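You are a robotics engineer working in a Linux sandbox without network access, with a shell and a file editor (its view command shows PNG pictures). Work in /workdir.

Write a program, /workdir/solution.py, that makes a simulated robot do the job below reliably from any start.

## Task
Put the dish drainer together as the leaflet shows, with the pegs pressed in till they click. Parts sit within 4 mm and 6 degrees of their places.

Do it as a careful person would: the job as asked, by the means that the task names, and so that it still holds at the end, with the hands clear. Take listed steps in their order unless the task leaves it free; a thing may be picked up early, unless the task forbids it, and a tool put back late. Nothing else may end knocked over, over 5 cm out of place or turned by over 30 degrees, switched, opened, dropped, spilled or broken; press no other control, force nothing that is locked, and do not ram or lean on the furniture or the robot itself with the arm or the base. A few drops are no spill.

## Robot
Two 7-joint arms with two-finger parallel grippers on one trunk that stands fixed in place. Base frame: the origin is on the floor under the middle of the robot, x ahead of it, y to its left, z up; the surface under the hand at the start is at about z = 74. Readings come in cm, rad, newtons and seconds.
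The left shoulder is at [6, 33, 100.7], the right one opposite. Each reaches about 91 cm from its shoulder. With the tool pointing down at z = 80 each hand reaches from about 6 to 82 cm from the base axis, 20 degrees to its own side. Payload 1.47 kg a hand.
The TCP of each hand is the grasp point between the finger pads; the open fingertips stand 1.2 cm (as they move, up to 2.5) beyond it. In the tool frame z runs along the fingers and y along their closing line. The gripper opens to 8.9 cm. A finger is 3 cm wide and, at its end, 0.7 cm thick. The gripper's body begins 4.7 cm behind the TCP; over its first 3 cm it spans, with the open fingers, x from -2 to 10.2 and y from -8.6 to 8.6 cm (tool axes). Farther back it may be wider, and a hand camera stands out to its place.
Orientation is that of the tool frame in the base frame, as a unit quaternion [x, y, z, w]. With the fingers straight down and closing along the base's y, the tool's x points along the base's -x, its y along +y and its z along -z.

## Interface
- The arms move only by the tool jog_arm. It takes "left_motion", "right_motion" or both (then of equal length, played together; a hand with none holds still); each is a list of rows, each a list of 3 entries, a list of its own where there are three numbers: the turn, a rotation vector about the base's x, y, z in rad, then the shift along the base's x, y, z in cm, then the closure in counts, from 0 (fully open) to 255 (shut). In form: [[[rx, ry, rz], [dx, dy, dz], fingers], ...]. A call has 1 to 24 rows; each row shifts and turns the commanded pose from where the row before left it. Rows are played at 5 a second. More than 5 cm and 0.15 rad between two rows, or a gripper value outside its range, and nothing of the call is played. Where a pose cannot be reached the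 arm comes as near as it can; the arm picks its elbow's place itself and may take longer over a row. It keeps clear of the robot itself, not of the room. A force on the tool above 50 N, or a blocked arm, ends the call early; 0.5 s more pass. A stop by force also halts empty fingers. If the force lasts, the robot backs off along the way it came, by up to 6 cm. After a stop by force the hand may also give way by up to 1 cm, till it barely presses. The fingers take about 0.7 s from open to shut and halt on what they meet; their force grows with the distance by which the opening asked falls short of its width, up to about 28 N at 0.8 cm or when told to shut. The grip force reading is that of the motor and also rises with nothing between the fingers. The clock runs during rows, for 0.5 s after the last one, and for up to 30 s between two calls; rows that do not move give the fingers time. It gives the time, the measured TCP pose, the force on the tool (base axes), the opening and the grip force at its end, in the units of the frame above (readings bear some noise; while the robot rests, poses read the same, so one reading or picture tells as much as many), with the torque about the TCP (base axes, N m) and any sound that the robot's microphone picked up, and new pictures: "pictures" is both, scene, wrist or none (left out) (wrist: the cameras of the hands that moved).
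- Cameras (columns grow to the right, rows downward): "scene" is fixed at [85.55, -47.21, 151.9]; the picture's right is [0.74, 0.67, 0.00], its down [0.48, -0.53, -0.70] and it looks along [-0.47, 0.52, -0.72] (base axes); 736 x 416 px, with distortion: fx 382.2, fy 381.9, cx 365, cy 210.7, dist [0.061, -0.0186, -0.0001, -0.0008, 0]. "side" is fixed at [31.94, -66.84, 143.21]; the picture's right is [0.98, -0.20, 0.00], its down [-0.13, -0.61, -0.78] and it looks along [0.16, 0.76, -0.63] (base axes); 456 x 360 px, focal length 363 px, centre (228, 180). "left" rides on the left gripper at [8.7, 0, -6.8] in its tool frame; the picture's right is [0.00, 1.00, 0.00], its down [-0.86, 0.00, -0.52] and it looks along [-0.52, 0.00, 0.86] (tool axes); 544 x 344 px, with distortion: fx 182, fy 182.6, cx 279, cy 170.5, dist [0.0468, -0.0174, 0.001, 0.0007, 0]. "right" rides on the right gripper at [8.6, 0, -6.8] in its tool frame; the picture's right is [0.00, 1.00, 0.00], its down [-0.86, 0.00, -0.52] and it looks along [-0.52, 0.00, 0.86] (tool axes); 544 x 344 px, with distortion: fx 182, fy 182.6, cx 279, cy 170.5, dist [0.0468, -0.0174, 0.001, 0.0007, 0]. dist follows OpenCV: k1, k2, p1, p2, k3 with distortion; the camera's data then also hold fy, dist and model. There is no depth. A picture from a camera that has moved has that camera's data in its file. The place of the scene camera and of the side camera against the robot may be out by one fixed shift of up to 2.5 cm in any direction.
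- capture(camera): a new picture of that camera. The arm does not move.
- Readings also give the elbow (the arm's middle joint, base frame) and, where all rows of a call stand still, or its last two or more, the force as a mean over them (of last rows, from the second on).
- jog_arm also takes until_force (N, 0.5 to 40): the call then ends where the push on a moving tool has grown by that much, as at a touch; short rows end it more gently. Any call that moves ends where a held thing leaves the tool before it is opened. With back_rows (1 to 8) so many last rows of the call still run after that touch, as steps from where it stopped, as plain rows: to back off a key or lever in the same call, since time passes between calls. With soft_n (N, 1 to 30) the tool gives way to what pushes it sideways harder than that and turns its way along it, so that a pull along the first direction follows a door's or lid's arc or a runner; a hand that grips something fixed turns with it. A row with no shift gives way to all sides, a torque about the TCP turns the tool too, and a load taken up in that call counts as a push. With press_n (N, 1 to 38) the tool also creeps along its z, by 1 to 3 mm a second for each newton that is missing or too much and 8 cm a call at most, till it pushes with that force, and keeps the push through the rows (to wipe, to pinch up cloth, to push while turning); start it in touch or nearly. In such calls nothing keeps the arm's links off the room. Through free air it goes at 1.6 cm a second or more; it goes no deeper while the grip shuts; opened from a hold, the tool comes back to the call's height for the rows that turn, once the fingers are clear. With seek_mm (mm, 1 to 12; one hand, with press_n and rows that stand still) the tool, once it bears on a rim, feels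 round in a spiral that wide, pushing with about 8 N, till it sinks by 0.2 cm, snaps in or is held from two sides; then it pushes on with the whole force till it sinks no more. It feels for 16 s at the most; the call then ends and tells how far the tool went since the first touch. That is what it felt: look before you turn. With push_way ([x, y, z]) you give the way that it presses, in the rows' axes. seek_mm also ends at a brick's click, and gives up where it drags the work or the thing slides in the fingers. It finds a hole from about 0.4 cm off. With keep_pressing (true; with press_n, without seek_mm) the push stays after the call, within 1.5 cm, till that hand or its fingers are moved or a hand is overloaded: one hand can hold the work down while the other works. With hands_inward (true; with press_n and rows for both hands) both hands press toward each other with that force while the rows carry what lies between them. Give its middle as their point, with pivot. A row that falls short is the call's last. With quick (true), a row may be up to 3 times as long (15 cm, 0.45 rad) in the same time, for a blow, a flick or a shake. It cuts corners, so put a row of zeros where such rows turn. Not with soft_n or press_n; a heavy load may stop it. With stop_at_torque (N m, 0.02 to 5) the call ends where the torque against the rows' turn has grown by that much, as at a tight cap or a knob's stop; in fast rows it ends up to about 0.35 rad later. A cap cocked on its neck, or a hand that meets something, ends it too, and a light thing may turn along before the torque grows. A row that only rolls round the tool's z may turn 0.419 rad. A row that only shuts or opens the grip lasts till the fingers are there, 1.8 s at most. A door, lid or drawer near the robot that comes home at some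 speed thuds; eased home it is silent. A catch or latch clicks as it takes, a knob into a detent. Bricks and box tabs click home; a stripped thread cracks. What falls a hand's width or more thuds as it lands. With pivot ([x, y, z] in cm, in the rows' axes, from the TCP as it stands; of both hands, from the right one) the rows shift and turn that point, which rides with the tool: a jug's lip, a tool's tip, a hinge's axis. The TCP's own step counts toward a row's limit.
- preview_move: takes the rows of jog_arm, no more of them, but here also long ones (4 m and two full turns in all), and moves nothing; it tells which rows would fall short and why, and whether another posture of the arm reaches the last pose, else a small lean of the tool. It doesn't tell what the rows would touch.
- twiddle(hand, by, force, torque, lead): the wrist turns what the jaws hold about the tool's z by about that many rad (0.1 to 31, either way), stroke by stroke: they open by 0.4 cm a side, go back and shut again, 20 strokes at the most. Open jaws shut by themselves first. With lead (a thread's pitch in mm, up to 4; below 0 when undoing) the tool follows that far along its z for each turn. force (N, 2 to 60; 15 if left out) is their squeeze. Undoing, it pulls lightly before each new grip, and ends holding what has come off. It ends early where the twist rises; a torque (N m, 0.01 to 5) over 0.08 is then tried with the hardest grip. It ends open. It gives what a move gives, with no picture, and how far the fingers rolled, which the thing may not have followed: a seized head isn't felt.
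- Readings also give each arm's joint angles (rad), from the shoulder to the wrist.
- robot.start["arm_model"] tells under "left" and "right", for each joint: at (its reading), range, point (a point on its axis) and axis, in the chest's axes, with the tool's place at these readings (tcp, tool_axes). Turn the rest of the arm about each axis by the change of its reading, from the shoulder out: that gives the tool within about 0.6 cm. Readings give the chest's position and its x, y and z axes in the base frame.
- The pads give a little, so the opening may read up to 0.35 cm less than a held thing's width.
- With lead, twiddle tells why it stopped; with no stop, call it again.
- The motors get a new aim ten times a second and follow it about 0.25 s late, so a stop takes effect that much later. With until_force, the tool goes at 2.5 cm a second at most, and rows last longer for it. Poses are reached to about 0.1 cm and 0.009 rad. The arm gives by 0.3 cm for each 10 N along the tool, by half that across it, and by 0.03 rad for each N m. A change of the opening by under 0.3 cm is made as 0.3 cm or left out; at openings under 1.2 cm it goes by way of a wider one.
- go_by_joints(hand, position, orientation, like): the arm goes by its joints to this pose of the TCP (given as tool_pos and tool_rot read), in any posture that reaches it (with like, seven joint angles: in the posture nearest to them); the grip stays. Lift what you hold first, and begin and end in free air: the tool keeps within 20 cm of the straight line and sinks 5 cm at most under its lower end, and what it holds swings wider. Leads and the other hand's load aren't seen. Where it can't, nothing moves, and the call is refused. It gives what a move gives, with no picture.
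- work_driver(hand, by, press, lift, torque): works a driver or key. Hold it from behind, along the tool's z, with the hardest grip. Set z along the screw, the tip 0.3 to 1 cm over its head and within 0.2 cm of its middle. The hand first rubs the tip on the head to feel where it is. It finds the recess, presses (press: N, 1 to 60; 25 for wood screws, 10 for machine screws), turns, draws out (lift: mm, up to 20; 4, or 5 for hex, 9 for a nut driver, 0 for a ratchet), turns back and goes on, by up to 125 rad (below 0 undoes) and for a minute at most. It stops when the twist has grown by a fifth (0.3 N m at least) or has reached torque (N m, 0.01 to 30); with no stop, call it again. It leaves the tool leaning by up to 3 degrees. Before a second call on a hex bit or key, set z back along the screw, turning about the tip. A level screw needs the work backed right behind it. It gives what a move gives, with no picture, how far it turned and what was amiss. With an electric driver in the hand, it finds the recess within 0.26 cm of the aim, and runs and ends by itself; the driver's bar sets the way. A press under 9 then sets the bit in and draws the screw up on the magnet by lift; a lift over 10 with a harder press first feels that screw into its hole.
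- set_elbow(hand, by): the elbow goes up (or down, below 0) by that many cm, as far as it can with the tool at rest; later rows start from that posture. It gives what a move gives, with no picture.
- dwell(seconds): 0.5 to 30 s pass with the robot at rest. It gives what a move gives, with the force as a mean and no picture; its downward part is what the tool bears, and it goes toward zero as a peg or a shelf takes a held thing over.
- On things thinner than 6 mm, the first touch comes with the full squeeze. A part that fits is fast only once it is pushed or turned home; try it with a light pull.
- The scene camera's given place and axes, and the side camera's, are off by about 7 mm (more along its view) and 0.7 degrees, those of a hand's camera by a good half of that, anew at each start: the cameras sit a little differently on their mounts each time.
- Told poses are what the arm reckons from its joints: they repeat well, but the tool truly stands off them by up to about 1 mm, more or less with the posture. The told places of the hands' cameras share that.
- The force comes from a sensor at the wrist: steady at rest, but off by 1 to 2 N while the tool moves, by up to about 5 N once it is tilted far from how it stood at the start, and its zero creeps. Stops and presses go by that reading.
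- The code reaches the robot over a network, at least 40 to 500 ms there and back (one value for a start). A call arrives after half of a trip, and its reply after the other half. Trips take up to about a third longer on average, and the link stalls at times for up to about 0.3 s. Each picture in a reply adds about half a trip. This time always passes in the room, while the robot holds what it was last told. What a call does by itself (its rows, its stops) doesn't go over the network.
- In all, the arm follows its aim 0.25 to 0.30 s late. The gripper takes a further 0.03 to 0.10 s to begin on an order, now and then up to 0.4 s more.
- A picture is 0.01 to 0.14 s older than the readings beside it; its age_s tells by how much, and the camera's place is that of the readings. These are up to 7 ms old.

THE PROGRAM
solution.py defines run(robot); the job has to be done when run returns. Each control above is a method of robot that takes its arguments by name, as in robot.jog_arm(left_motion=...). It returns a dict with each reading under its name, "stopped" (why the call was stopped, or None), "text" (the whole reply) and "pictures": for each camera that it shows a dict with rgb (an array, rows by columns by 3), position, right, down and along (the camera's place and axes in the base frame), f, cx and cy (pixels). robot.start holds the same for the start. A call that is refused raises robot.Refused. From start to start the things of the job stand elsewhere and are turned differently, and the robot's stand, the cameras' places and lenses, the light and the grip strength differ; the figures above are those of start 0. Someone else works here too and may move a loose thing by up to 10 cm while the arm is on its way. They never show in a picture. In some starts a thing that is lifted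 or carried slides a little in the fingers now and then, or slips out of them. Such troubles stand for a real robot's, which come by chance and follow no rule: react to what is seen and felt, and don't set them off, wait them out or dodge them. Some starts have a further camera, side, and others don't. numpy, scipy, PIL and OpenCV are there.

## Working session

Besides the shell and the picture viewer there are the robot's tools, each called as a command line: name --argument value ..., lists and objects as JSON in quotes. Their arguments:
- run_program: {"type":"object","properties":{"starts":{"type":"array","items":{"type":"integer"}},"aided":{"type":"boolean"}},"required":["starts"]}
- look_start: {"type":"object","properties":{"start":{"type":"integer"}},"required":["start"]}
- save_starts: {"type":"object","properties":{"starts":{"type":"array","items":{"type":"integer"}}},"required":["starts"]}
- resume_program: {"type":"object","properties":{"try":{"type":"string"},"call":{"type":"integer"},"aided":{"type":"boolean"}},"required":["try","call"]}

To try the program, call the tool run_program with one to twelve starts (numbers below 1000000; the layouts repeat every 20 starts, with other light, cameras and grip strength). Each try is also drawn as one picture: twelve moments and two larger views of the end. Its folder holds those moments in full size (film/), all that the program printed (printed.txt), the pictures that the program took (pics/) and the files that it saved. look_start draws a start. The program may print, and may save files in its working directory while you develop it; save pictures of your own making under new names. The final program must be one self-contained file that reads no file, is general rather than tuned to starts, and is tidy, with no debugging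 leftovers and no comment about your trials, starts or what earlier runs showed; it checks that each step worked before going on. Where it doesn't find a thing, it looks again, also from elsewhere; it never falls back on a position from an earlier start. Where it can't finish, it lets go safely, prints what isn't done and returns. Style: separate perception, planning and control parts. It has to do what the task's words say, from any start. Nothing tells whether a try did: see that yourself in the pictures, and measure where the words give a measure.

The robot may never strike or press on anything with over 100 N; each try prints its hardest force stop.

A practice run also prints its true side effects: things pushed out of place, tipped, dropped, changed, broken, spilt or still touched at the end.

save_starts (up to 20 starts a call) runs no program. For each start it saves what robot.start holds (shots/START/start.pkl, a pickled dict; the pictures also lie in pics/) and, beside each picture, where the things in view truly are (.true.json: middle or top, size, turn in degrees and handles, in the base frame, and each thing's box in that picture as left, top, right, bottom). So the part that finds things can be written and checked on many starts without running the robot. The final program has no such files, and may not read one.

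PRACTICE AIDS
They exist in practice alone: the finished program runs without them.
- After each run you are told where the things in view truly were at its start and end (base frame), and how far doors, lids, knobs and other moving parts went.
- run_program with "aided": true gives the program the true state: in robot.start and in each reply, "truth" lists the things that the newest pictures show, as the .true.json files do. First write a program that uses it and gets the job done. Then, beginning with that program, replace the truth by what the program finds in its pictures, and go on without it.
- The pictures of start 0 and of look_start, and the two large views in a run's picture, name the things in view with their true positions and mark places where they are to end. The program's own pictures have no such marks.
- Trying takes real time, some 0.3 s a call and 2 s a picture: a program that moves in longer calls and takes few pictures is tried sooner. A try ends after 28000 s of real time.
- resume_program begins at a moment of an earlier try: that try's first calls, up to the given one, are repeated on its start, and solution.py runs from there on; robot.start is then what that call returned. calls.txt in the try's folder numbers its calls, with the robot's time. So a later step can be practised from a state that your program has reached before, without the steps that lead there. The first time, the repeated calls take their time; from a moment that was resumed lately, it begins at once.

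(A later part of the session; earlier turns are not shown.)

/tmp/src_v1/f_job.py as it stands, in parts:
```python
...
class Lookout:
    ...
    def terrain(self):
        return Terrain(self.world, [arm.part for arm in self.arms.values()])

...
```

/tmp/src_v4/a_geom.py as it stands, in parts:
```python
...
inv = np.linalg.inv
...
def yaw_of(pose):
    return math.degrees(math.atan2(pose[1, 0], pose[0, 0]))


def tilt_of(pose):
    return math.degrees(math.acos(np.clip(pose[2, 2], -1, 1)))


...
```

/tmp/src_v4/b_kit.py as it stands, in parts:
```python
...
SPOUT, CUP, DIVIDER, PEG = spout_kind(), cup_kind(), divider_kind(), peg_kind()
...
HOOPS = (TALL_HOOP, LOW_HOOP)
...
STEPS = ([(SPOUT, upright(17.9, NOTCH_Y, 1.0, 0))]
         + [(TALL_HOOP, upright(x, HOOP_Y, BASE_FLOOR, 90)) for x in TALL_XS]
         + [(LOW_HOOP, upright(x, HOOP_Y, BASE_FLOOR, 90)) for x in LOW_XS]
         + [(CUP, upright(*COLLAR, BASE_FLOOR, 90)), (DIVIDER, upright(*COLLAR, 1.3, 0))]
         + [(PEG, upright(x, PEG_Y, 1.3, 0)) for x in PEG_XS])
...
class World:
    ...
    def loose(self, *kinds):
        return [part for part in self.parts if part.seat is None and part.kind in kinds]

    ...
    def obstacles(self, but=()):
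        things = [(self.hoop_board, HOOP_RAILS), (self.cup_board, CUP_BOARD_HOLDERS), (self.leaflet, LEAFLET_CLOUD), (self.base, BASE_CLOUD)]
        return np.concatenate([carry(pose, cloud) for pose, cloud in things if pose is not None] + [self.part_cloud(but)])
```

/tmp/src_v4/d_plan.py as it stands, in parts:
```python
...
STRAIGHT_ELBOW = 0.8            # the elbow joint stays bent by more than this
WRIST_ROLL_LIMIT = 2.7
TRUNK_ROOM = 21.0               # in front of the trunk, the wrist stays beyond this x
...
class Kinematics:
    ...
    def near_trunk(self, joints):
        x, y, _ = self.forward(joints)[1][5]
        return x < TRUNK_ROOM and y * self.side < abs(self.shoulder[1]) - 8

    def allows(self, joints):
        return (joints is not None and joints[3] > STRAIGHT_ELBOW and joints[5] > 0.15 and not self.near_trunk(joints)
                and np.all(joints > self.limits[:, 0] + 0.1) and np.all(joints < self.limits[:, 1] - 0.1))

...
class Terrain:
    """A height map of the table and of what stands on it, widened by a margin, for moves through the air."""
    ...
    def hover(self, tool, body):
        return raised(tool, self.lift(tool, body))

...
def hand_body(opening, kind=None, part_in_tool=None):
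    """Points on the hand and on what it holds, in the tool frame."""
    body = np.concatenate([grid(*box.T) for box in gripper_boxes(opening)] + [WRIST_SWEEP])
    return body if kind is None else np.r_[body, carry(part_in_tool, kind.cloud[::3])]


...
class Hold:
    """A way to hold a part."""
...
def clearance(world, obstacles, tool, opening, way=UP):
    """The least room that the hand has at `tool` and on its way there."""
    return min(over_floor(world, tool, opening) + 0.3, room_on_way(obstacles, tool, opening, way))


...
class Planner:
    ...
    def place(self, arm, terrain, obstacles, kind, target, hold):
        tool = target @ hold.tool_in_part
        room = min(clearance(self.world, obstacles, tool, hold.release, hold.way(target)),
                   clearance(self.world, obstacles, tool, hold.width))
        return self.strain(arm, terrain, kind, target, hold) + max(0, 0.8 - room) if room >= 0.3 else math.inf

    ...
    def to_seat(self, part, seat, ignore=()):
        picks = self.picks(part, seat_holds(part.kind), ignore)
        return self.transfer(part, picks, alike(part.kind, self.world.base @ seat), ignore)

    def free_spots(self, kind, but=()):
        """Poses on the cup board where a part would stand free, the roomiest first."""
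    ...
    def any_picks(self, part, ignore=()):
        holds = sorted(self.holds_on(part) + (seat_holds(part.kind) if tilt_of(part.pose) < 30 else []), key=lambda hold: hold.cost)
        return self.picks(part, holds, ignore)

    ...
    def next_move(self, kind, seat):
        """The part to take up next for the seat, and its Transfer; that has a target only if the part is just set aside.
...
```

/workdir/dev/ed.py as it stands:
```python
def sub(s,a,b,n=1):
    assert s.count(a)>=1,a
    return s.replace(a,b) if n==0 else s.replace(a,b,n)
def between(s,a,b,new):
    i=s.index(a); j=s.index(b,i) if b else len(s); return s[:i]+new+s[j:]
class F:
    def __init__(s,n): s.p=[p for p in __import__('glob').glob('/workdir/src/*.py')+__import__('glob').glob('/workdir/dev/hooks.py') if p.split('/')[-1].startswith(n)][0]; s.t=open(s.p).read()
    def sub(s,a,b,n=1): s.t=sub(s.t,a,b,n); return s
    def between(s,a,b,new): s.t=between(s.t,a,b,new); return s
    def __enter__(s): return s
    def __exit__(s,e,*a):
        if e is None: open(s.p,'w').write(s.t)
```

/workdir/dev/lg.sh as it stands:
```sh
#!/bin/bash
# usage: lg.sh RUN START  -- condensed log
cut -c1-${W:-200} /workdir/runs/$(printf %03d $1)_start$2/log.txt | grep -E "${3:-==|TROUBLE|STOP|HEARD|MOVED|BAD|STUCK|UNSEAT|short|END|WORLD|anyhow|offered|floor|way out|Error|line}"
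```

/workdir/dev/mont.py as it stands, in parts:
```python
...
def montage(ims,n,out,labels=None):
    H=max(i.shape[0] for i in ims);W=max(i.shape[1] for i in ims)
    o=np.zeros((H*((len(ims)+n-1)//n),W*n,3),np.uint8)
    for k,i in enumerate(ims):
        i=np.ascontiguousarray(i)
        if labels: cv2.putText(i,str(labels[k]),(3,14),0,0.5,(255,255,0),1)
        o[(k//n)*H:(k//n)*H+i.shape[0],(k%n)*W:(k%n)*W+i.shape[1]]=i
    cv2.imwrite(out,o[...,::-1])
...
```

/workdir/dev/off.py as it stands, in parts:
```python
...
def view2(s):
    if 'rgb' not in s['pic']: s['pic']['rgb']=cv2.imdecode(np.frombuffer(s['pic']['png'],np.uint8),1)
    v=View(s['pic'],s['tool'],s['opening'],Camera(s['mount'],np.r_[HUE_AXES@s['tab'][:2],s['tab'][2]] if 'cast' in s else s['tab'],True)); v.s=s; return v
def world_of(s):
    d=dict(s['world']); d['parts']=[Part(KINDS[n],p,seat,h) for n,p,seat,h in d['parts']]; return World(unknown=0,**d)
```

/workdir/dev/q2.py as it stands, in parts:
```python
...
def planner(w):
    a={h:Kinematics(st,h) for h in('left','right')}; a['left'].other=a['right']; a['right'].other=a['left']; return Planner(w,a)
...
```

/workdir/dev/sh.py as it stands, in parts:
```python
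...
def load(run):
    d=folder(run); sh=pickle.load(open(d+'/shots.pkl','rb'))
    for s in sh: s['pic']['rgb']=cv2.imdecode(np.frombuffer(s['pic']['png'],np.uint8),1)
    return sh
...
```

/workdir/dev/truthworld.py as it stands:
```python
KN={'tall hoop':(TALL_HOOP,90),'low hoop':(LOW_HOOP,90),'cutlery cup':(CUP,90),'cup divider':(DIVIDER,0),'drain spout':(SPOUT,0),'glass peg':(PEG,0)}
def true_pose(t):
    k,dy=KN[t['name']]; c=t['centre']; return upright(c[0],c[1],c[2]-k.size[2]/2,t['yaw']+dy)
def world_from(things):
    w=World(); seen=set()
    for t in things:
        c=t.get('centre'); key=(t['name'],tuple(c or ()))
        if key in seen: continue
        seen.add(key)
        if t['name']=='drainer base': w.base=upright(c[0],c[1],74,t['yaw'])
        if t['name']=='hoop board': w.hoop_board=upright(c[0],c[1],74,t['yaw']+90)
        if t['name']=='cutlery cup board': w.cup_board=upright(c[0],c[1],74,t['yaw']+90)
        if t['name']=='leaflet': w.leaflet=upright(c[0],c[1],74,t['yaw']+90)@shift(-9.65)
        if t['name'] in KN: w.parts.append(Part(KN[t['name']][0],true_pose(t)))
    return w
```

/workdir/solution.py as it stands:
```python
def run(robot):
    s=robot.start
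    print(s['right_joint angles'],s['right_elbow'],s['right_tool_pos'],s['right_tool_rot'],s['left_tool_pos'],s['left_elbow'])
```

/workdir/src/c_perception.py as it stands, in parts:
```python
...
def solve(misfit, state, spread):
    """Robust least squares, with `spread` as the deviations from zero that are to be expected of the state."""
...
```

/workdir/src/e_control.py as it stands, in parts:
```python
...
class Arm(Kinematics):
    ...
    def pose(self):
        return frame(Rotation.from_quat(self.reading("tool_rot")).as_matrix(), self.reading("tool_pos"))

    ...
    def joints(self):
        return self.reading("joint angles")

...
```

```bash
cd /workdir; sed -n '/^LEANS = /,/^def viewpoint(/p' src/d_plan.py
```

```text
LEANS = (0, 10, -10, 20, -20, 30, -30, 38, -38)
HOOP_ROLLS = {20: 0.0, -20: 0.0, 30: 0.6, -30: 0.6, 10: 0.6, -10: 0.6, 0: 1.2}    # a rolled hoop shows its legs to the camera
TIP_ROOM = 0.16                 # kept under the fingertips till they feel their way down


def seat_holds(kind):
    """The ways to hold a part for fitting it, the cheapest first."""
    found = []
    rolls = HOOP_ROLLS if kind in HOOPS else {0: 0.0}
    for side, roll, lean, (rank, depth) in itertools.product(kind.turns if kind is PEG else (0, 180), rolls, LEANS, enumerate(kind.depths)):
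        point, cost = np.array(kind.hold, float), 0.3 * rank + rolls[roll] + (lean / 20) ** 2
        if kind is SPOUT:       # a finger that leans outward has to keep off the base's rim
            point[0] += 1.5 * max(0, tool_down(side, lean)[0, 2])
            cost += 0.4 * (side == 0)
        tool = shift(*point) @ turn("x", roll) @ tool_down(side, lean) @ shift(z=depth - fingertip(kind.width))
        found.append(Hold(tool, point, kind.width, cost, fitting=True))
    return sorted(found, key=lambda hold: hold.cost)


def pinch_tool(level, lean, depth, width):
    """A tool pose that leans from the frame `level`, with its pads' deepest corner `depth` past that frame's origin.

    Also gives how far that origin lies inside the pads.
    """
    sine, cosine = abs(math.sin(math.radians(lean))), math.cos(math.radians(lean))
    inward = min(1.5, depth / (2 * sine)) if lean else 1.5
    inside = (depth - inward * sine) / cosine
    return level @ turn("y", lean) @ shift(math.copysign(1.5 - inward, lean), 0, inside - fingertip(width)), inside


def any_holds(kind, down, tips_over_floor=lambda tool, width: math.inf):
    """The ways to get hold of a part anyhow, the fingers pointing more or less along `down`; the cheapest first."""
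    found = []
    for point, axis, width in kind.pinches:
        closings = [axis]
        if kind.rod:
            square = unit(np.cross(axis, down + 1e-3))
            closings = [rotation(axis * math.radians(roll)) @ square for roll in (0, 18, -18, 36, -36)]
        for closing, sign in itertools.product(closings, (1, -1)):
            slope = math.degrees(math.asin(min(1, abs(closing @ down))))
            if slope > 40:
                continue
            fingers = unit(down - (down @ closing) * closing)
            level = frame(np.c_[np.cross(sign * closing, fingers), sign * closing, fingers], point)
            for lean, depth in itertools.product((0, 15, -15, 30, -30, 45, -45, 57, -57), (1.5, 0.7)):
                lack = TIP_ROOM + 0.01 - tips_over_floor(pinch_tool(level, lean, depth, width)[0], width)
                if depth > 1 and lack > 0.8:
                    continue
                depth -= max(0, lack) / math.cos(math.radians(slope))
                if depth < (0.3 if lean or slope > 6 else -0.06):
                    continue
                tool, inside = pinch_tool(level, lean, depth, width)
                cost = (0.5 + (lean / 25) ** 2 + (slope / 20) ** 2 + max(0, 1 - inside) + (width in (WALL, SPOUT.size[0]))
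                        + 0.1 * norm(np.cross(point - kind.middle, down)))
                found += [Hold(tool, point, width, cost + 0.1 * head_on, False, head_on) for head_on in ((False, True) if lean else (True,))]
    return sorted(found, key=lambda hold: hold.cost)


def room_on_way(points, tool, opening, way, length=12.0):
    """The least distance between the points and the hand, at `tool` and on the straight way there from `length` along `way`."""
    boxes, room = gripper_boxes(opening), 2.0
    local, step = carry(inv(tool), points[norm(points - carry(tool, (0, 0, -8)), axis=1) < 24]), way @ tool[:3, :3]
    for along in np.arange(0, length + 0.1, 1.5):
        near = local - along * step
        near = near[np.all((near > (-8.5, -11, -34)) & (near < (13, 11, 4.5)), axis=1)]
        room = min(room, box_distance(near, boxes).min(initial=room))
    return room


@functools.cache
def underside(opening):
    """The points of the hand that can come nearest to the table."""
    boxes = gripper_boxes(opening)
    return np.concatenate([grid(span(*x, 0.5), y, z) for x, y, z in boxes[[0, 1, 8, 9, -1]].transpose(0, 2, 1)])


def over_floor(world, tool, opening):
    """The least height of the hand over the surfaces under it."""
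    points = carry(tool, underside(opening))
    return (points[:, 2] - world.floor(points, 0.4)).min()


def clearance(world, obstacles, tool, opening, way=UP):
    """The least room that the hand has at `tool` and on its way there."""
    return min(over_floor(world, tool, opening) + 0.3, room_on_way(obstacles, tool, opening, way))


def alike(kind, pose):
    """The poses in which a part looks as it does in this one."""
    return [pose @ turn("z", angle) for angle in kind.turns]


class Planner:
    """Chooses hands, holds and places for the parts."""

    def __init__(self, world, arms):
        self.world, self.arms = world, arms
        self.setbacks, self.random = 0, np.random.default_rng(0)

    def whim(self):
        """A random cost that grows with each setback, so that a plan that has failed isn't just repeated."""
        return self.setbacks * self.random.random()

    def strain(self, arm, terrain, kind, pose, hold):
        tool = pose @ hold.tool_in_part
        low = arm.strain(tool, terrain)
        if low == math.inf:
            return low
        return low + arm.strain(terrain.hover(tool, hand_body(hold.width, kind, inv(hold.tool_in_part))))

    def holds_on(self, part):
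        """The ways to get hold of a part as it lies."""
        return any_holds(part.kind, -UP @ part.pose[:3, :3],
                         lambda tool, width: min(over_floor(self.world, part.pose @ tool, width + spare) for spare in (0, 1.4)))

    def picks(self, part, holds, ignore=()):
        """The Transfers, still without a target, that can take the part up, in the order of the holds."""
        obstacles, terrain = self.world.obstacles([part, *ignore]), Terrain(self.world, [part, *ignore])
        arms = [arm for arm in self.arms.values() if norm(part.pose[:2, 3] - arm.shoulder[:2]) < 85]
        own = carry(part.pose, part.kind.cloud)
        for hold in holds:
            tool, way, least = part.pose @ hold.tool_in_part, hold.way(part.pose), 0.25 if part.astray else 0.45
            if over_floor(self.world, tool, hold.width) < TIP_ROOM - 0.01 or room_on_way(obstacles, tool, hold.width, way, 0) < least:
                continue
            for spare in (1.4, 0.9) if hold.width == WALL else (2.4, 1.4, 0.9):
                opening = min(FULL_OPENING, hold.width + spare)
                room = clearance(self.world, obstacles, tool, opening, way)
                if room >= least and (hold.fitting or room_on_way(own, tool, opening, way) > 0.25):
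                    for arm in arms:
                        cost = self.strain(arm, terrain, part.kind, part.pose, hold) + 0.3 * (arm.shoulder[1] * part.pose[1, 3] < 0)
                        if cost < math.inf:
                            yield Transfer(arm, hold, opening, None, hold.cost + cost + max(0, 1 - room) + (spare < 1) + self.whim())
                    break

    def place(self, arm, terrain, obstacles, kind, target, hold):
        tool = target @ hold.tool_in_part
        room = min(clearance(self.world, obstacles, tool, hold.release, hold.way(target)),
                   clearance(self.world, obstacles, tool, hold.width))
        return self.strain(arm, terrain, kind, target, hold) + max(0, 0.8 - room) if room >= 0.3 else math.inf

    def unblocked(self, kind, targets, ignore=()):
        """The targets that no loose part is in the way of."""
        loose = self.world.part_cloud([*self.world.seated(), *ignore])
        return [target for target in targets if room_for(kind, target, loose) > 0.8]

    def best_target(self, arm, targets):
        """Of some poses, the one that the arm can best bring its load to as it holds it now, or None."""
        obstacles, terrain = self.world.obstacles(), Terrain(self.world)
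        targets = self.unblocked(arm.load, targets)
        costs = [self.place(arm, terrain, obstacles, arm.load, target, arm.hold) for target in targets]
        return targets[np.argmin(costs)] if min(costs, default=math.inf) < math.inf else None

    def transfer(self, part, picks, targets, ignore=()):
        """The best of the picks that brings the part to one of the target poses, or None."""
        obstacles, terrain = self.world.obstacles([part, *ignore]), Terrain(self.world, [part, *ignore])
        targets, best = self.unblocked(part.kind, targets, [part, *ignore]), Transfer(None, None, 0, None, math.inf)
        for pick in picks if targets else ():
            if pick.hold.cost >= best.cost:
                break
            for target in targets if pick.cost < best.cost else ():
                cost = pick.cost + self.place(pick.arm, terrain, obstacles, part.kind, target, pick.hold)
                if cost < best.cost:
                    best = replace(pick, target=target, cost=cost)
        return best if best.arm else None

    def to_seat(self, part, seat, ignore=()):
        picks = self.picks(part, seat_holds(part.kind), ignore)
        return self.transfer(part, picks, alike(part.kind, self.world.base @ seat), ignore)

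    def free_spots(self, kind, but=()):
        """Poses on the cup board where a part would stand free, the roomiest first."""
        world = self.world
        obstacles = np.r_[world.obstacles(but), carry(world.base @ STEPS[0][1], box_skin((-3, 9), (-7, 7), (0, 9), 1.5))]
        obstacles = obstacles[obstacles[:, 2] > world.table + BOARD_TOP + 0.3]
        reach = norm(kind.size[:2]) / 2
        spots = []
        for x, y in grid(span(-BOARD_HALF[0] + reach, BOARD_HALF[0] - reach, 2), span(-BOARD_HALF[1] + reach, BOARD_HALF[1] - reach, 2)):
            pose = world.cup_board @ shift(x, y, BOARD_TOP)
            spots.append((norm(obstacles[:, :2] - pose[:2, 3], axis=1).min() - reach, pose))
        chosen = []
        for room, pose in sorted(spots, key=lambda spot: -spot[0]):
            if room > 1.0 and all(gap(pose, other) > 4.5 for other in chosen):
                chosen.append(pose)
        return chosen[:6]

    def any_picks(self, part, ignore=()):
        holds = sorted(self.holds_on(part) + (seat_holds(part.kind) if tilt_of(part.pose) < 30 else []), key=lambda hold: hold.cost)
        return self.picks(part, holds, ignore)

    def resting_poses(self, kind, pose, spot):
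        """Poses on a free spot for a part that is in `pose` now: upright if it nearly is, else in the same attitude."""
        attitude = np.eye(4) if kind in (CUP, SPOUT) and tilt_of(pose) < 30 else frame(pose[:3, :3])
        points = carry(attitude, kind.cloud)
        resting = shift(*-points.mean(axis=0)[:2], -points[:, 2].min()) @ attitude
        return [spot @ turn("z", angle) @ resting for angle in range(0, 360, 45)]

    def aside(self, part, then):
        """A Transfer of the part to a free spot, after which the plan `then()` can be made; or None."""
        old, picks = part.pose, list(itertools.islice(self.any_picks(part), 16))
        for spot in self.free_spots(part.kind, [part]) if picks else ():
            moves = []
            for target in self.resting_poses(part.kind, old, spot):
                move = self.transfer(part, picks, [target])
                if move:
                    part.pose = move.target
                    follow = then()
                    part.pose = old
                    moves += [(move.cost + 2 * follow.cost, move)] if follow else []
            if moves:
                return min(moves, key=lambda entry: entry[0])[1]
        return None

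    def make_way(self, part, seat):
        """For a part that can't go to its seat: (part to set aside, its Transfer), or None."""
        others = [other for other in self.world.parts if other.seat is None and not other.in_holder and other is not part]
        plan = self.to_other_hand if part.astray else self.to_seat

        def first_pick(ignore=()):
            return next(self.any_picks(part, ignore), None)

        options = [(other, lambda: plan(part, seat)) for other in others if plan(part, seat, [other])]
        if not part.in_holder and not part.astray:
            options.append((part, lambda: plan(part, seat)))
            if first_pick():
                options.append((part, lambda: plan(part, seat, others)))
            else:
                options += [(other, first_pick) for other in others if first_pick([other])]
        for moved, then in options:
            move = self.aside(moved, then)
            if move:
                return moved, move
        return None

    def slots(self, kind):
        """The poses in which a hoop or the divider can be put back on its board."""
        return [pose for kinds, slot in self.world.empty_holders() if kind in kinds and kind is not PEG for pose in alike(kind, slot)]

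    def dig_out(self, part):
        """If fitted parts keep the hands from a fallen one: (the one that was fitted last, its Transfer back to its board). Else None."""
        fitted = [other for other in self.world.seated() if other.kind not in (SPOUT, PEG)]
        if next(self.any_picks(part), None) or not next(self.any_picks(part, fitted), None):
            return None
        for other in (other for other in reversed(fitted) if other.kind is fitted[-1].kind):
            move = (self.aside(other, lambda: self.to_seat(other, other.seat)) if other.kind is CUP
                    else self.transfer(other, self.picks(other, seat_holds(other.kind)), self.slots(other.kind)))
            if move:
                return other, move
        return None

    def clear_base(self, kind):
        """The next move that gets a fallen part out of the base while a part of another kind is due, or None."""
        for part in self.world.parts:
            if part.astray and part.kind is not kind and np.all(abs(carry(inv(self.world.base), part.centre)[:2]) < BASE_HALF):
                move = self.aside(part, lambda: next(self.any_picks(part), None))
                return (part, move) if move else self.dig_out(part)
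        return None

    def fitting_holds(self, arm, kind, seat, ignore=()):
        """Some of the cheapest holds with which the arm can put a part into the seat."""
        obstacles, terrain = self.world.obstacles(ignore), Terrain(self.world, ignore)
        targets, found = self.unblocked(kind, alike(kind, self.world.base @ seat), ignore), []
        for hold in seat_holds(kind):
            costs = (self.place(arm, terrain, obstacles, kind, target, hold) for target in targets)
            cost = next((cost for cost in costs if cost < math.inf), None)
            if cost is not None:
                found.append(replace(hold, cost=hold.cost + cost))
            if len(found) == 24:
                break
        return found

    def meeting(self, giver, given, kind, holds):
        """The Transfer by which the other arm takes a part out of the giver's hand with one of the holds, or None."""
        taker, terrain, moves = giver.other, Terrain(self.world), []
        for hold, room in itertools.islice(open_beside(given, kind, holds), 5):
            costs = [(giver.strain(pose @ given.tool_in_part) + cost, pose) for pose, cost in meeting_poses(terrain, giver, given, hold, kind)]
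            for cost, pose in costs:
                tool = pose @ hold.tool_in_part
                cost += taker.strain(tool) + taker.strain(tool @ shift(z=-HAND_OVER_WAY)) + self.whim() if cost < math.inf else 0
                moves.append(Transfer(taker, hold, min(FULL_OPENING, hold.width + 2.4), pose, cost + hold.cost + max(0, 1.5 - room)))
        return min((move for move in moves if move.cost < math.inf), key=lambda move: move.cost, default=None)

    def hand_over(self, giver, given, kind, fitting):
        """The meeting after which the taker can fit the part; else one after which the giver can take it back and fit it.

        `fitting` gives each arm's fitting holds.
        """
        move = self.meeting(giver, given, kind, fitting[giver.other])
        if move is None and fitting[giver]:
            sides = np.r_[np.eye(3), -np.eye(3)]
            holds = [hold for down in sides[sides @ given.tool_in_part[:3, 2] < 0.4] for hold in any_holds(kind, down) if hold.head_on and hold.cost < 4]
            holds = (hold for hold, _ in open_beside(given, kind, sorted(holds, key=lambda hold: hold.cost))
                     if next(open_beside(hold, kind, fitting[giver]), None))
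            move = self.meeting(giver, given, kind, holds)
            return move and replace(move, cost=move.cost + 3)
        return move

    def to_other_hand(self, part, seat, ignore=()):
        """The best pick after which the part can get to its seat by way of the other hand, or None."""
        fitting = {arm: self.fitting_holds(arm, part.kind, seat, [part, *ignore]) for arm in self.arms.values()}
        picks = list(itertools.islice(self.any_picks(part, ignore), 60)) if any(fitting.values()) else []
        picks.sort(key=lambda pick: pick.cost + 3 * (next(open_beside(pick.hold, part.kind, fitting[pick.arm.other]), None) is None))
        moves = (replace(pick, cost=pick.cost + meeting.cost) for pick in picks[:12]
                 for meeting in [self.hand_over(pick.arm, pick.hold, part.kind, fitting)] if meeting)
        return min(itertools.islice(moves, 4), key=lambda move: move.cost, default=None)

    def next_move(self, kind, seat):
        """The part to take up next for the seat, and its Transfer; that has a target only if the part is just set aside.

        Parts that have fallen come first. None if nothing helps.
        """
        parts = self.world.loose(kind)
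        fallen, standing = [part for part in parts if part.astray], [part for part in parts if not part.astray]

        def onward(plan):
            return lambda part: (move := plan(part, seat)) and (part, replace(move, target=None))

        for group, plan in (([kind], self.clear_base), (fallen, onward(self.to_seat)), (fallen, onward(self.to_other_hand)), (fallen, self.dig_out),
                            (standing, onward(self.to_seat)), (parts, lambda part: self.make_way(part, seat)), (standing, onward(self.to_other_hand))):
            moves = [move for move in map(plan, group) if move]
            if moves:
                return min(moves, key=lambda move: move[1].cost)
        return None

    def resting_place(self, arm):
        """A pose on a free spot where the arm can put its load down, or None."""
        pose = arm.pose @ arm.held
        slot = self.best_target(arm, self.slots(arm.load)) if arm.hold.fitting else None
        if slot is not None:
            return slot
        return self.best_target(arm, [target for spot in self.free_spots(arm.load) for target in self.resting_poses(arm.load, pose, spot)])

    def way_out(self, part, hold):
        """The shift by which a part in the fingers gets out from under other parts, so that it can be lifted."""
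        others, obstacles = self.world.part_cloud([part]), cKDTree(self.world.obstacles([part]))
        points, tool = carry(part.pose, part.kind.cloud), part.pose @ hold.tool_in_part

        def covered(step):
            rise = (points + step)[:, None] + span(1, PARTS_HEIGHT, 0.4)[:, None] * UP
            return distances(others, rise.reshape(-1, 3)).min() < 0.4

        if not covered(np.zeros(3)):
            return np.zeros(3)
        steps = [length * unit(ray + rise * UP) for length in range(2, 14) for rise in (0.15, 0.4, 0.8) for ray in ring(1, 0, 24)]
        for step in steps:
            touches = sum((obstacles.query(points + share * step)[0] < 0.3).sum() for share in span(1 / norm(step), 1, 0.5 / norm(step)))
            if not touches and not covered(step) and room_on_way(obstacles.data, tool, hold.width, unit(step), norm(step)) > 0.2:
                return step
        return np.zeros(3)


HAND_OVER_WAY = 13.0


def open_beside(given, kind, holds, least=0.5):
    """(hold, room) for those of the holds that a second hand can take while the first keeps the hold `given`."""
    giver = carry(given.tool_in_part, hand_cloud(given.release))
    for hold in holds:
        tool, opening = hold.tool_in_part, min(FULL_OPENING, hold.width + 2.4)
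        if tool[:3, 2] @ given.tool_in_part[:3, 2] < 0.45:
            room = room_on_way(giver, tool, opening, -tool[:3, 2], 6)
            if room > least and (hold.fitting or room_on_way(kind.cloud, tool, opening, -tool[:3, 2], 6) > 0.4):
                yield hold, room


def meeting_poses(terrain, giver, given, taken, kind):
    """(pose, cost) for a part between the two hands, each pointing at it from its own side."""
    a, b = given.tool_in_part[:3, 2], taken.tool_in_part[:3, 2]
    across = unit(a - b)
    down = unit(a + b + 1e-3 * np.cross(across, (0.5, 0.6, 0.7)))
    axes = np.c_[np.cross(across * giver.side, down), -across * giver.side, -down]
    middle = (given.point + taken.point) / 2
    body = np.r_[kind.cloud[::3], carry(given.tool_in_part, hand_body(given.width)), carry(taken.tool_in_part, hand_body(taken.width)),
                 carry(taken.tool_in_part @ shift(z=-HAND_OVER_WAY), WRIST_SWEEP)]
    for pitch, roll, yaw in itertools.product(range(-90, 91, 30) if a @ b < -0.8 else (0, -30, -60), (0, 25, -25), (0, 25, -25)):
        pose = shift(46, 0, terrain.ceiling + 3) @ turn("z", yaw) @ turn("x", roll) @ turn("y", pitch) @ frame(axes.T) @ shift(*-middle)
        yield terrain.hover(pose, body), (abs(roll) + abs(yaw)) / 80 + abs(pitch) / 200


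def viewpoint(arm, terrain, body, target, distance, side, slant):
```

```bash
cd /workdir/dev; W=150 ./lg.sh 22 41 '==|TROUBLE' | head -30;  W=150 ./lg.sh 17 26 '==|TROUBLE' | head -8
```

```text
== 0spo_ right cost 3.8 lean 14 w 3.4 at [0.56 0.   1.3 ] fitting True aside False t 129.5 call 77
== hand over to left cost 4.6 fitting False w 5.4 at [0.  0.  0.3] leans 85 85 call 99
== hand over to right cost 2.1 fitting True w 3.4 at [0.56 0.   1.3 ] leans 85 85 call 120
TROUBLE 0spo_give the spout can't be made out in the left hand call 130
== hand over to right cost 2.3 fitting True w 3.4 at [0.56 0.   1.3 ] leans 86 86 call 130
== hand over to left cost 4.6 fitting False w 5.4 at [0.  0.  0.3] leans 85 85 call 156
== hand over to right cost 2.3 fitting True w 3.4 at [0.56 0.   1.3 ] leans 86 86 call 177
== hand over to left cost 4.6 fitting False w 5.4 at [0.  0.  0.3] leans 85 85 call 202
== hand over to right cost 2.2 fitting True w 3.4 at [0.56 0.   1.3 ] leans 85 85 call 224
TROUBLE 0spo_Rgive the spout can't be made out in the left hand call 235
== hand over to right cost 2.5 fitting True w 3.4 at [0.56 0.   1.3 ] leans 85 85 call 235
TROUBLE 0spo_RRgive the spout can't be made out in the left hand call 246
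== hand over to right cost 2.3 fitting True w 3.4 at [0.56 0.   1.3 ] leans 86 86 call 246
TROUBLE 0spo_RRRgive the spout can't be made out in the left hand call 257
== hand over to right cost 2.4 fitting True w 3.4 at [0.56 0.   1.3 ] leans 86 86 call 257
== hand over to left cost 4.8 fitting False w 5.4 at [0.  0.  0.3] leans 45 45 call 283
== hand over to right cost 2.7 fitting True w 3.4 at [0.56 0.   1.3 ] leans 45 45 call 306
== hand over to left cost 4.9 fitting False w 5.4 at [0.  0.  0.3] leans 86 86 call 328
== hand over to right cost 2.7 fitting True w 3.4 at [0.81 0.   1.3 ] leans 60 110 call 353
== 1tal_ left cost 0.0 lean 20 w 0.6 at [0.  0.  9.5] fitting True aside False t 687.2 call 393
== 2tal_ left cost 0.0 lean 20 w 0.6 at [0.  0.  9.5] fitting True aside False t 745.2 call 424
== 3tal_ left cost 0.0 lean 20 w 0.6 at [0.  0.  9.5] fitting True aside False t 800.9 call 458
== 4tal_ left cost 0.0 lean 20 w 0.6 at [0.  0.  9.5] fitting True aside False t 855.0 call 488
== 5low_ left cost 1.2 lean 10 w 0.6 at [0.  0.  6.1] fitting True aside False t 906.8 call 520
== 6low_ left cost 1.2 lean 0 w 0.6 at [0.  0.  6.1] fitting True aside False t 984.7 call 563
== 7cup_ right cost 2.4 lean 25 w 5.6 at [0.  0.  7.8] fitting True aside False t 1128.4 call 643
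== 8div_ right cost 2.7 lean 30 w 0.3 at [ 0.   0.  10.3] fitting True aside False t 1206.3 call 688
== 9peg_ right cost 0.0 lean 0 w 1.25 at [0.  0.  9.7] fitting True aside False t 1442.5 call 810
== 10peg_ right cost 0.0 lean 0 w 1.25 at [0.  0.  9.7] fitting True aside False t 1501.6 call 846
== 11peg_ right cost 0.0 lean 0 w 1.25 at [0.  0.  9.7] fitting True aside False t 1549.9 call 877
== 0spo_ right cost 1.3 lean 10 w 3.4 at [0.56 0.   1.3 ] fitting True aside False t 149.0 call 88
TROUBLE 0spo_at the fingers missed the spout call 108
TROUBLE 0spo_Rboard the spout can't be brought to its place call 168
== 0spo_ right cost 2.6 lean 0 w 0.28 at [ 1.2  -1.55  1.3 ] fitting False aside True t 405.2 call 223
== 0spo_ right cost 1.4 lean 10 w 3.4 at [0.56 0.   1.3 ] fitting True aside False t 463.1 call 248
== 1tal_ left cost 0.0 lean 20 w 0.6 at [0.  0.  9.5] fitting True aside False t 533.0 call 285
== 2tal_ left cost 0.0 lean 20 w 0.6 at [0.  0.  9.5] fitting True aside False t 585.4 call 318
== straighten 0.1
```

```bash
cd /workdir/dev; export OMP_NUM_THREADS=1; head -c 900 q2.py; cat > o5.py <<'E'
from q2 import *
sh=load('22.41'); s=[s for s in sh if s['tag']=='0spo_lift'][0]; w=world_of(s); P=planner(w); arm=P.arms['right']
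nx=[x for x in sh if x['call']>s['call']][0]
for held in (s['held'],nx['held'] if nx['held'] is not None else s['held']):
    hold=Hold(inv(held),np.array([0.56,0,1.3]),3.4,0,True); t=w.base@STEPS[0][1]; tool=t@hold.tool_in_part; T=Terrain(w)
    print(arm.solve(tool),arm.solve(T.hover(tool,hand_body(3.4,SPOUT,held))),clearance(w,w.obstacles(),tool,hold.release,hold.way(t)))
sh=load('17.26'); s=[s for s in sh if s['tag']=='0spo_RRover'][0]; w=world_of(s); P=planner(w)
sp=w.loose(SPOUT)[0]; print(sp.pose[:3,3],[(p.kind.name,p.centre) for p in w.parts if norm(p.centre-sp.centre)<14]); print(len(list(P.any_picks(sp))), P.next_move(SPOUT,STEPS[0][1]))
v=view2([s for s in sh if s['tag']=='0spo_Rboard'][2]); montage([v.s['pic']['rgb']],1,'/tmp/a.png')
E
python3 o5.py
```

```text
from off import *
import time
st=pickle.load(open('/workdir/shots/1/start.pkl','rb'))
def planner(w):
    a={h:Kinematics(st,h) for h in('left','right')}; a['left'].other=a['right']; a['right'].other=a['left']; return Planner(w,a)
def play(w):
    P=planner(w)
    for _ in range(24):
        if not w.open_steps(): break
        t=time.time(); kind,seat=w.open_steps()[0]; m=P.next_move(kind,seat)
        if m is None: print('NONE',kind.name,time.time()-t); break
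        part,g=m; print(kind.name,'->',part.kind.name,'seated' if part.seat is not None else '',part.centre,'l' if g.arm.side>0 else 'r',g.hold.width,g.hold.fitting,round(180-tilt_of(part.pose@g.hold.tool_in_part)),None if g.target is None else g.target[:3,3],round(g.cost,1),round(time.time()-t,1))
        if g.target is None: part.seat=seat; part.in_holder=False; w.move_base(w.base)
        else: part.pose=g.target; part.seat=Non[ 0.367  1.141  0.     0.834 -0.122  1.026  0.69 ] [ 0.368  1.097  0.     0.809 -0.118  1.095  0.681] 0.7995708527706427
[ 0.367  1.141  0.     0.834 -0.122  1.026  0.69 ] [ 0.368  1.097  0.     0.809 -0.118  1.095  0.681] 0.7995708527706427
[ 56.578 -44.461  74.89 ] [('peg', array([ 63.595, -34.029,  80.8  ])), ('peg', array([ 63.361, -40.525,  80.8  ])), ('peg', array([ 63.523, -47.035,  80.786])), ('spout', array([ 56.578, -44.461,  75.99 ]))]
0 None
```

View /tmp/a.png

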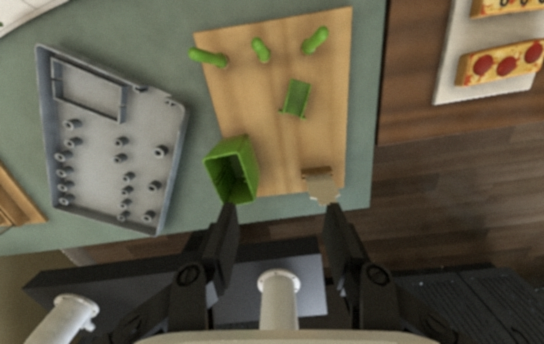

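```bash
cd /workdir/dev; export OMP_NUM_THREADS=1; cat > o5.py <<'E'
from q2 import *
sh=load('17.26'); s=[s for s in sh if s['tag']=='0spo_RRover'][0]; w=world_of(s); P=planner(w)
sp=w.loose(SPOUT)[0]; print([(p.kind.name,p.centre,round(yaw_of(p.pose)),round(tilt_of(p.pose))) for p in w.parts if p.kind not in HOOPS])
for ig in ([],w.loose(CUP),w.loose(DIVIDER),w.loose(PEG)): print([p.kind.name for p in ig],len(list(P.any_picks(sp,ig))),P.to_seat(sp,STEPS[0][1],ig) is not None)
for c in w.loose(CUP): print(len(list(P.any_picks(c))),[p[:2,3] for p in P.free_spots(CUP,[c])])
E
python3 o5.py; grep -n -A28 "TROUBLE 0spo_at" ../runs/017_start26/log.txt | cut -c1-160 | grep -v "holder\|rect"; sed -n '/^def gripper_boxes/,/^def hand_cloud/p' ../src/b_kit.py
```

```text
[('peg', array([ 63.595, -34.029,  80.8  ]), -2, 0), ('peg', array([ 63.361, -40.525,  80.8  ]), -2, 0), ('peg', array([ 63.523, -47.035,  80.786]), -2, 4), ('divider', array([ 42.132, -46.762,  80.5  ]), 88, 0), ('cup', array([ 47.71, -32.62,  79.64]), 3, 0), ('spout', array([ 56.578, -44.461,  75.99 ]), -24, 0)]
[] 0 False
['cup'] 0 False
['divider'] 0 False
['peg', 'peg', 'peg'] 114 True
571 [array([ 46.701, -35.22 ]), array([ 48.448, -40.601])]
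54:TROUBLE 0spo_at the fingers missed the spout call 108
57-leaflet 1.493 [ 74. -10.] 3.0
58- base rebase 353 383 [ 0.17 -0.02 -0.08] -1.02 [0.   0.01 0.01 0.02] T d=[0.14 0.11] yaw=0.0
59-board 416 526 [ 52.29 -41.63  73.79] -2.069
64- free cup 1.55 [ 47.29 -32.63] [(303, 385, 0)]
65- free cup 0.6 [ 50.29 -32.13] [(303, 385, 0), (303, 385, 0)]
66- free cup 0.51 [ 44.29 -32.63] [(303, 385, 0), (284, 383, 0)]
67- free cup 0.43 [ 47.79 -29.63] [(284, 383, 0), (296, 383, 0)]
68- free spout 1.44 [ 56.29 -44.63] [(231, 340, 6), (263, 320, 0)]
69-board 477 520 [54.86 26.86 73.85] -3.063
76-WORLD t 296.5 12 base T d=[0.14 0.11] yaw=0.0
77-   peg [ 63.6  -34.03  75.1 ] T d=[0.2  0.04 0.  ] yaw=0.0 tilt=0/0.0
78-   peg [ 63.36 -40.52  75.1 ] T d=[0.24 0.03 0.  ] yaw=0.0 tilt=0/0.0
79-   peg [ 63.13 -47.02  75.1 ] T d=[-0.13  0.03  0.01] yaw=0.0 tilt=0/4.0
80-   divider [ 42.13 -46.76  74.9 ] T d=[ 0.07 -0.17  0.  ] yaw=0.1 tilt=0/0.0
81-   cup [ 47.71 -32.62  74.89] T d=[ 0.09  0.01 -0.04] yaw=-0.5 tilt=0/0.0
82-   spout [ 56.58 -44.46  74.89] T d=[0.13 0.01 0.01] yaw=0.2 tilt=0/0.0
def gripper_boxes(opening):
    """The hand as boxes in the tool frame."""
    inner, tip = opening / 2, fingertip(opening)
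    knee = np.array([inner + 1.4, tip - 4.6])
    corner = np.array([np.interp(opening, (0.7, 4.6, 8.9), values) for values in ((5.7, 7.3, 8.8), (-4.0, -5.3, -7.3))])
    side = [((-1.5, inner, tip - 1.0), (1.5, inner + 0.75, tip)), ((-1.5, inner, -5.0), (1.5, inner + 1.4, tip - 1.0))]
    for k in range(6):
        (y0, z0), y1 = knee + (corner - knee) * k / 6, knee[0] + (corner[0] - knee[0]) * (k + 1) / 6
        side.append(((-1.5, y0, -9.0), (1.5, y1, z0)))
    other = [((low[0], -high[1], low[2]), (high[0], -low[1], high[2])) for low, high in side]
    body = [((-2.4, -5.4, -8.0), (2.4, 5.4, -4.7)), ((-3.8, -5.4, -19.0), (3.8, 5.4, -8.0)),
            ((-6.2, -1.6, -13.3), (-3.0, 1.6, -7.6)), ((-5.5, -5.5, -32.0), (5.5, 5.5, -19.0)),
            ((3.5, -1.0, -13.2), (8.0, 1.0, -9.0)), ((7.0, -1.8, -10.7), (10.9, 1.8, -6.3))]
    return np.array(side + other + body)


def hand_cloud(opening):
```

```bash
cd /workdir; export OMP_NUM_THREADS=1; PYTHONPATH=dev python3 - <<'E'
from ed import F
with F('d_') as f:
    f.sub('''    def allows(self, joints):
        return (joints is not None and joints[3] > STRAIGHT_ELBOW and joints[5] > 0.15 and not self.near_trunk(joints)''','''    def allows(self, joints, leeway=0.0):
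        return (joints is not None and joints[3] > STRAIGHT_ELBOW - leeway and joints[5] > 0.15 - leeway and not self.near_trunk(joints, leeway)''')
    f.sub('''    def near_trunk(self, joints):''','''    def near_trunk(self, joints, leeway):''')
    f.sub("return x < TRUNK_ROOM and","return x < TRUNK_ROOM - 8 * leeway and")
    f.sub('''    def strain(self, goal, terrain=None):''','''    def strain(self, goal, terrain=None, leeway=0.0):''')
    f.sub("if not self.allows(joints) or abs(joints[6]) > WRIST_ROLL_LIMIT or terrain","if not self.allows(joints, leeway) or abs(joints[6]) > WRIST_ROLL_LIMIT + leeway or terrain")
    f.sub('''    def strain(self, arm, terrain, kind, pose, hold):
        tool = pose @ hold.tool_in_part
        low = arm.strain(tool, terrain)
        if low == math.inf:
            return low
        return low + arm.strain(terrain.hover(tool, hand_body(hold.width, kind, inv(hold.tool_in_part))))
''','''    @property
    def leeway(self):
        """By how much the margins to the joints' limits (in rad) and to other things (in cm) are cut; it grows with the setbacks."""
        return min(0.1 * self.setbacks, MOST_LEEWAY)

    def strain(self, arm, terrain, kind, pose, hold, leeway):
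        tool = pose @ hold.tool_in_part
        low = arm.strain(tool, terrain, leeway)
        if low == math.inf:
            return low
        return low + arm.strain(terrain.hover(tool, hand_body(hold.width, kind, inv(hold.tool_in_part))), None, leeway)
''')
    f.sub("0.25 if part.astray else 0.45\n","0.25 - self.leeway if part.astray else 0.45 - 2 * self.leeway\n")
    f.sub("cost = self.strain(arm, terrain, part.kind, part.pose, hold) + 0.3","cost = self.strain(arm, terrain, part.kind, part.pose, hold, self.leeway) + 0.3")
    f.sub('''    def place(self, arm, terrain, obstacles, kind, target, hold):
''','''    def place(self, arm, terrain, obstacles, kind, target, hold, leeway=0.0):
''')
    f.sub("return self.strain(arm, terrain, kind, target, hold) + max(0, 0.8 - room) if room >= 0.3 else math.inf","return self.strain(arm, terrain, kind, target, hold, leeway) + max(0, 0.8 - room) if room >= 0.3 - leeway else math.inf")
    f.sub("self.place(arm, terrain, obstacles, arm.load, target, arm.hold) for","self.place(arm, terrain, obstacles, arm.load, target, arm.hold, MOST_LEEWAY) for")
    f.sub("TIP_ROOM = 0.16 ","MOST_LEEWAY = 0.2               # also granted once a part is in the hand, which is never quite as it was planned\nTIP_ROOM = 0.16 ")
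E
cat dev/gen.py | head -50
```

```text
import glob,json,pickle,time,sys
exec(''.join(open('/workdir/'+f).read() for f in ['src/a_geom.py','src/b_kit.py','src/d_plan.py','dev/truthworld.py']))
np.set_printoptions(precision=1,suppress=True,linewidth=200)
st=pickle.load(open('/workdir/shots/1/start.pkl','rb'))
def rect(p,h): return ((float(p[0,3]),float(p[1,3])),(2.*h[0],2.*h[1]),yaw_of(p))
def hit(a,b): return cv2.rotatedRectangleIntersection(a,b)[0]!=0
def layout(seed,far=False):
    r=np.random.default_rng(seed); U=r.uniform
    x,y=U(56,62) if far else U(40,62),U(-11,12)
    while True:
        w=World(unknown=0); w.base=upright(x+U(-3,2),y+U(-2,2),74,U(-180,180))
        w.hoop_board=upright(x+U(-2,4),y+U(31,39),74,U(-12,12)); w.cup_board=upright(x+U(-2,3),y-U(31,39),74,U(-7,7))
        w.leaflet=upright(x+U(18,22),y+U(-7,2),74,U(-7,7))
        b=rect(w.base,(16.5,11))
        if not any(hit(b,q) for q in (rect(w.hoop_board,BOARD_HALF),rect(w.cup_board,BOARD_HALF),rect(w.leaflet@shift(10),(10,21)))): break
    for k,s in zip(r.permutation([0,0,0,0,1,1]),HOOP_SLOTS): w.parts.append(Part(HOOPS[k],w.hoop_board@s,in_holder=True))
    w.parts+=[Part(PEG,w.cup_board@s,in_holder=True) for s in PEG_HOLDERS]+[Part(DIVIDER,w.cup_board@DIVIDER_SLOT,in_holder=True)]
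    for k in (CUP,SPOUT):
        while True:
            p=w.cup_board@upright(U(-16,17),U(-13,15),0,U(-180,180)); p[2,3]=w.floor(carry(p,k.cloud)).max()
            if room_for(k,p,w.obstacles())>0.6 and not hit(rect(p,np.array(k.size)/2),b) and p[2,3]<75 : break
        w.parts.append(Part(k,p))
    return w
def real(s):
    w=world_from([t for f in glob.glob(f'/workdir/shots/{s}/pics/*.true.json') for t in json.load(open(f))['things']]); w.unknown=0
    for p in w.parts: p.in_holder=p.kind not in (CUP,SPOUT)
    if w.cup_board is None: w.cup_board=[p for p in w.parts if p.kind is DIVIDER][0].pose@inv(DIVIDER_SLOT@turn('z',180))
    if s==1: w.leaflet=upright(79,0,74,0); w.hoop_board=upright(64.4,34.6,74,0)
    return w
def planner(w):
    a={h:Kinematics(st,h) for h in('left','right')}; a['left'].other=a['right']; a['right'].other=a['left']; return Planner(w,a)
def simulate(w):
    P=planner(w); out=[]; t0=time.time()
    for kind,seat in STEPS:
        if not w.loose(kind): out.append('--'); continue
        for k in range(4):
            part,g=P.next_move(kind,seat) or (w.loose(kind)[0],None); direct=g is None or g.target is None
            if direct: break
            out.append(f'[aside {part.kind.name} {'l' if g.arm.shoulder[1]>0 else 'r'} w{g.hold.width} l{180-tilt_of(g.hold.tool_in_part):.0f}]'); part.pose=g.target
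        if g is None or not direct: out.append(kind.name+':NONE')
        elif g.cost>1.9: out.append(f"{kind.name[:3]}:{'l' if g.arm.shoulder[1]>0 else 'r'}{180-tilt_of(g.hold.tool_in_part):.0f}/w{g.hold.width}/{g.cost:.1f}{'' if g.hold.fitting else 'H'}")
        part.seat=seat; w.move_base(w.base)
    return ' '.join(out)+f' {time.time()-t0:.0f}s'
if __name__=='__main__':
    for a in sys.argv[1:]:
        w=real(int(a[1:])) if a[0]=='r' else layout(int(a[1:]),a[0]=='f')
        print(a,w.base[:2,3],round(yaw_of(w.base)),simulate(w),flush=True)
```

```bash
cd /workdir && ls && wc -l src/* && cat build.sh && ls dev && ls runs 2>/dev/null | tail -5
```

```text
build.sh
dev
pics
runs
shots
solution.py
src
start0
tr.py
   113 src/a_geom.py
   293 src/b_kit.py
   682 src/c_perception.py
   668 src/d_plan.py
   175 src/e_control.py
   598 src/f_job.py
  2529 total
#!/bin/bash
cd /workdir
if [ "$1" = final ]; then cat src/*.py | grep -v '#DBG' > solution.py; else cat src/*.py dev/truthworld.py $1 dev/hooks.py > solution.py; fi
python3 -c "import solution" && wc -l solution.py
b1.py
b2.py
b3.py
b4.py
ba0.py
c1.py
c2.py
callno.py
cover.py
ed.py
endtilt.py
exp1.py
exp2.py
exp3.py
exp4.py
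fall.py
gen.py
hooks.py
idx.py
lg.sh
lib0.py
m1.py
mech.py
mkover.py
mksearch.py
mont.py
o1.py
o2.py
o3.py
o4.py
o5.py
off.py
over.pkl
probe.py
q1.py
q2.py
q3.py
rect.py
s1.py
s2.py
search.pkl
sh.py
t1.py
t2.py
t3.py
t4.py
t5.py
t6.py
t7.py
t8.py
t9.py
truthworld.py
w1.py
w2.py
w3.py
why.py
022_start81
022_start86
022_start89
023_start125
024_start125
```

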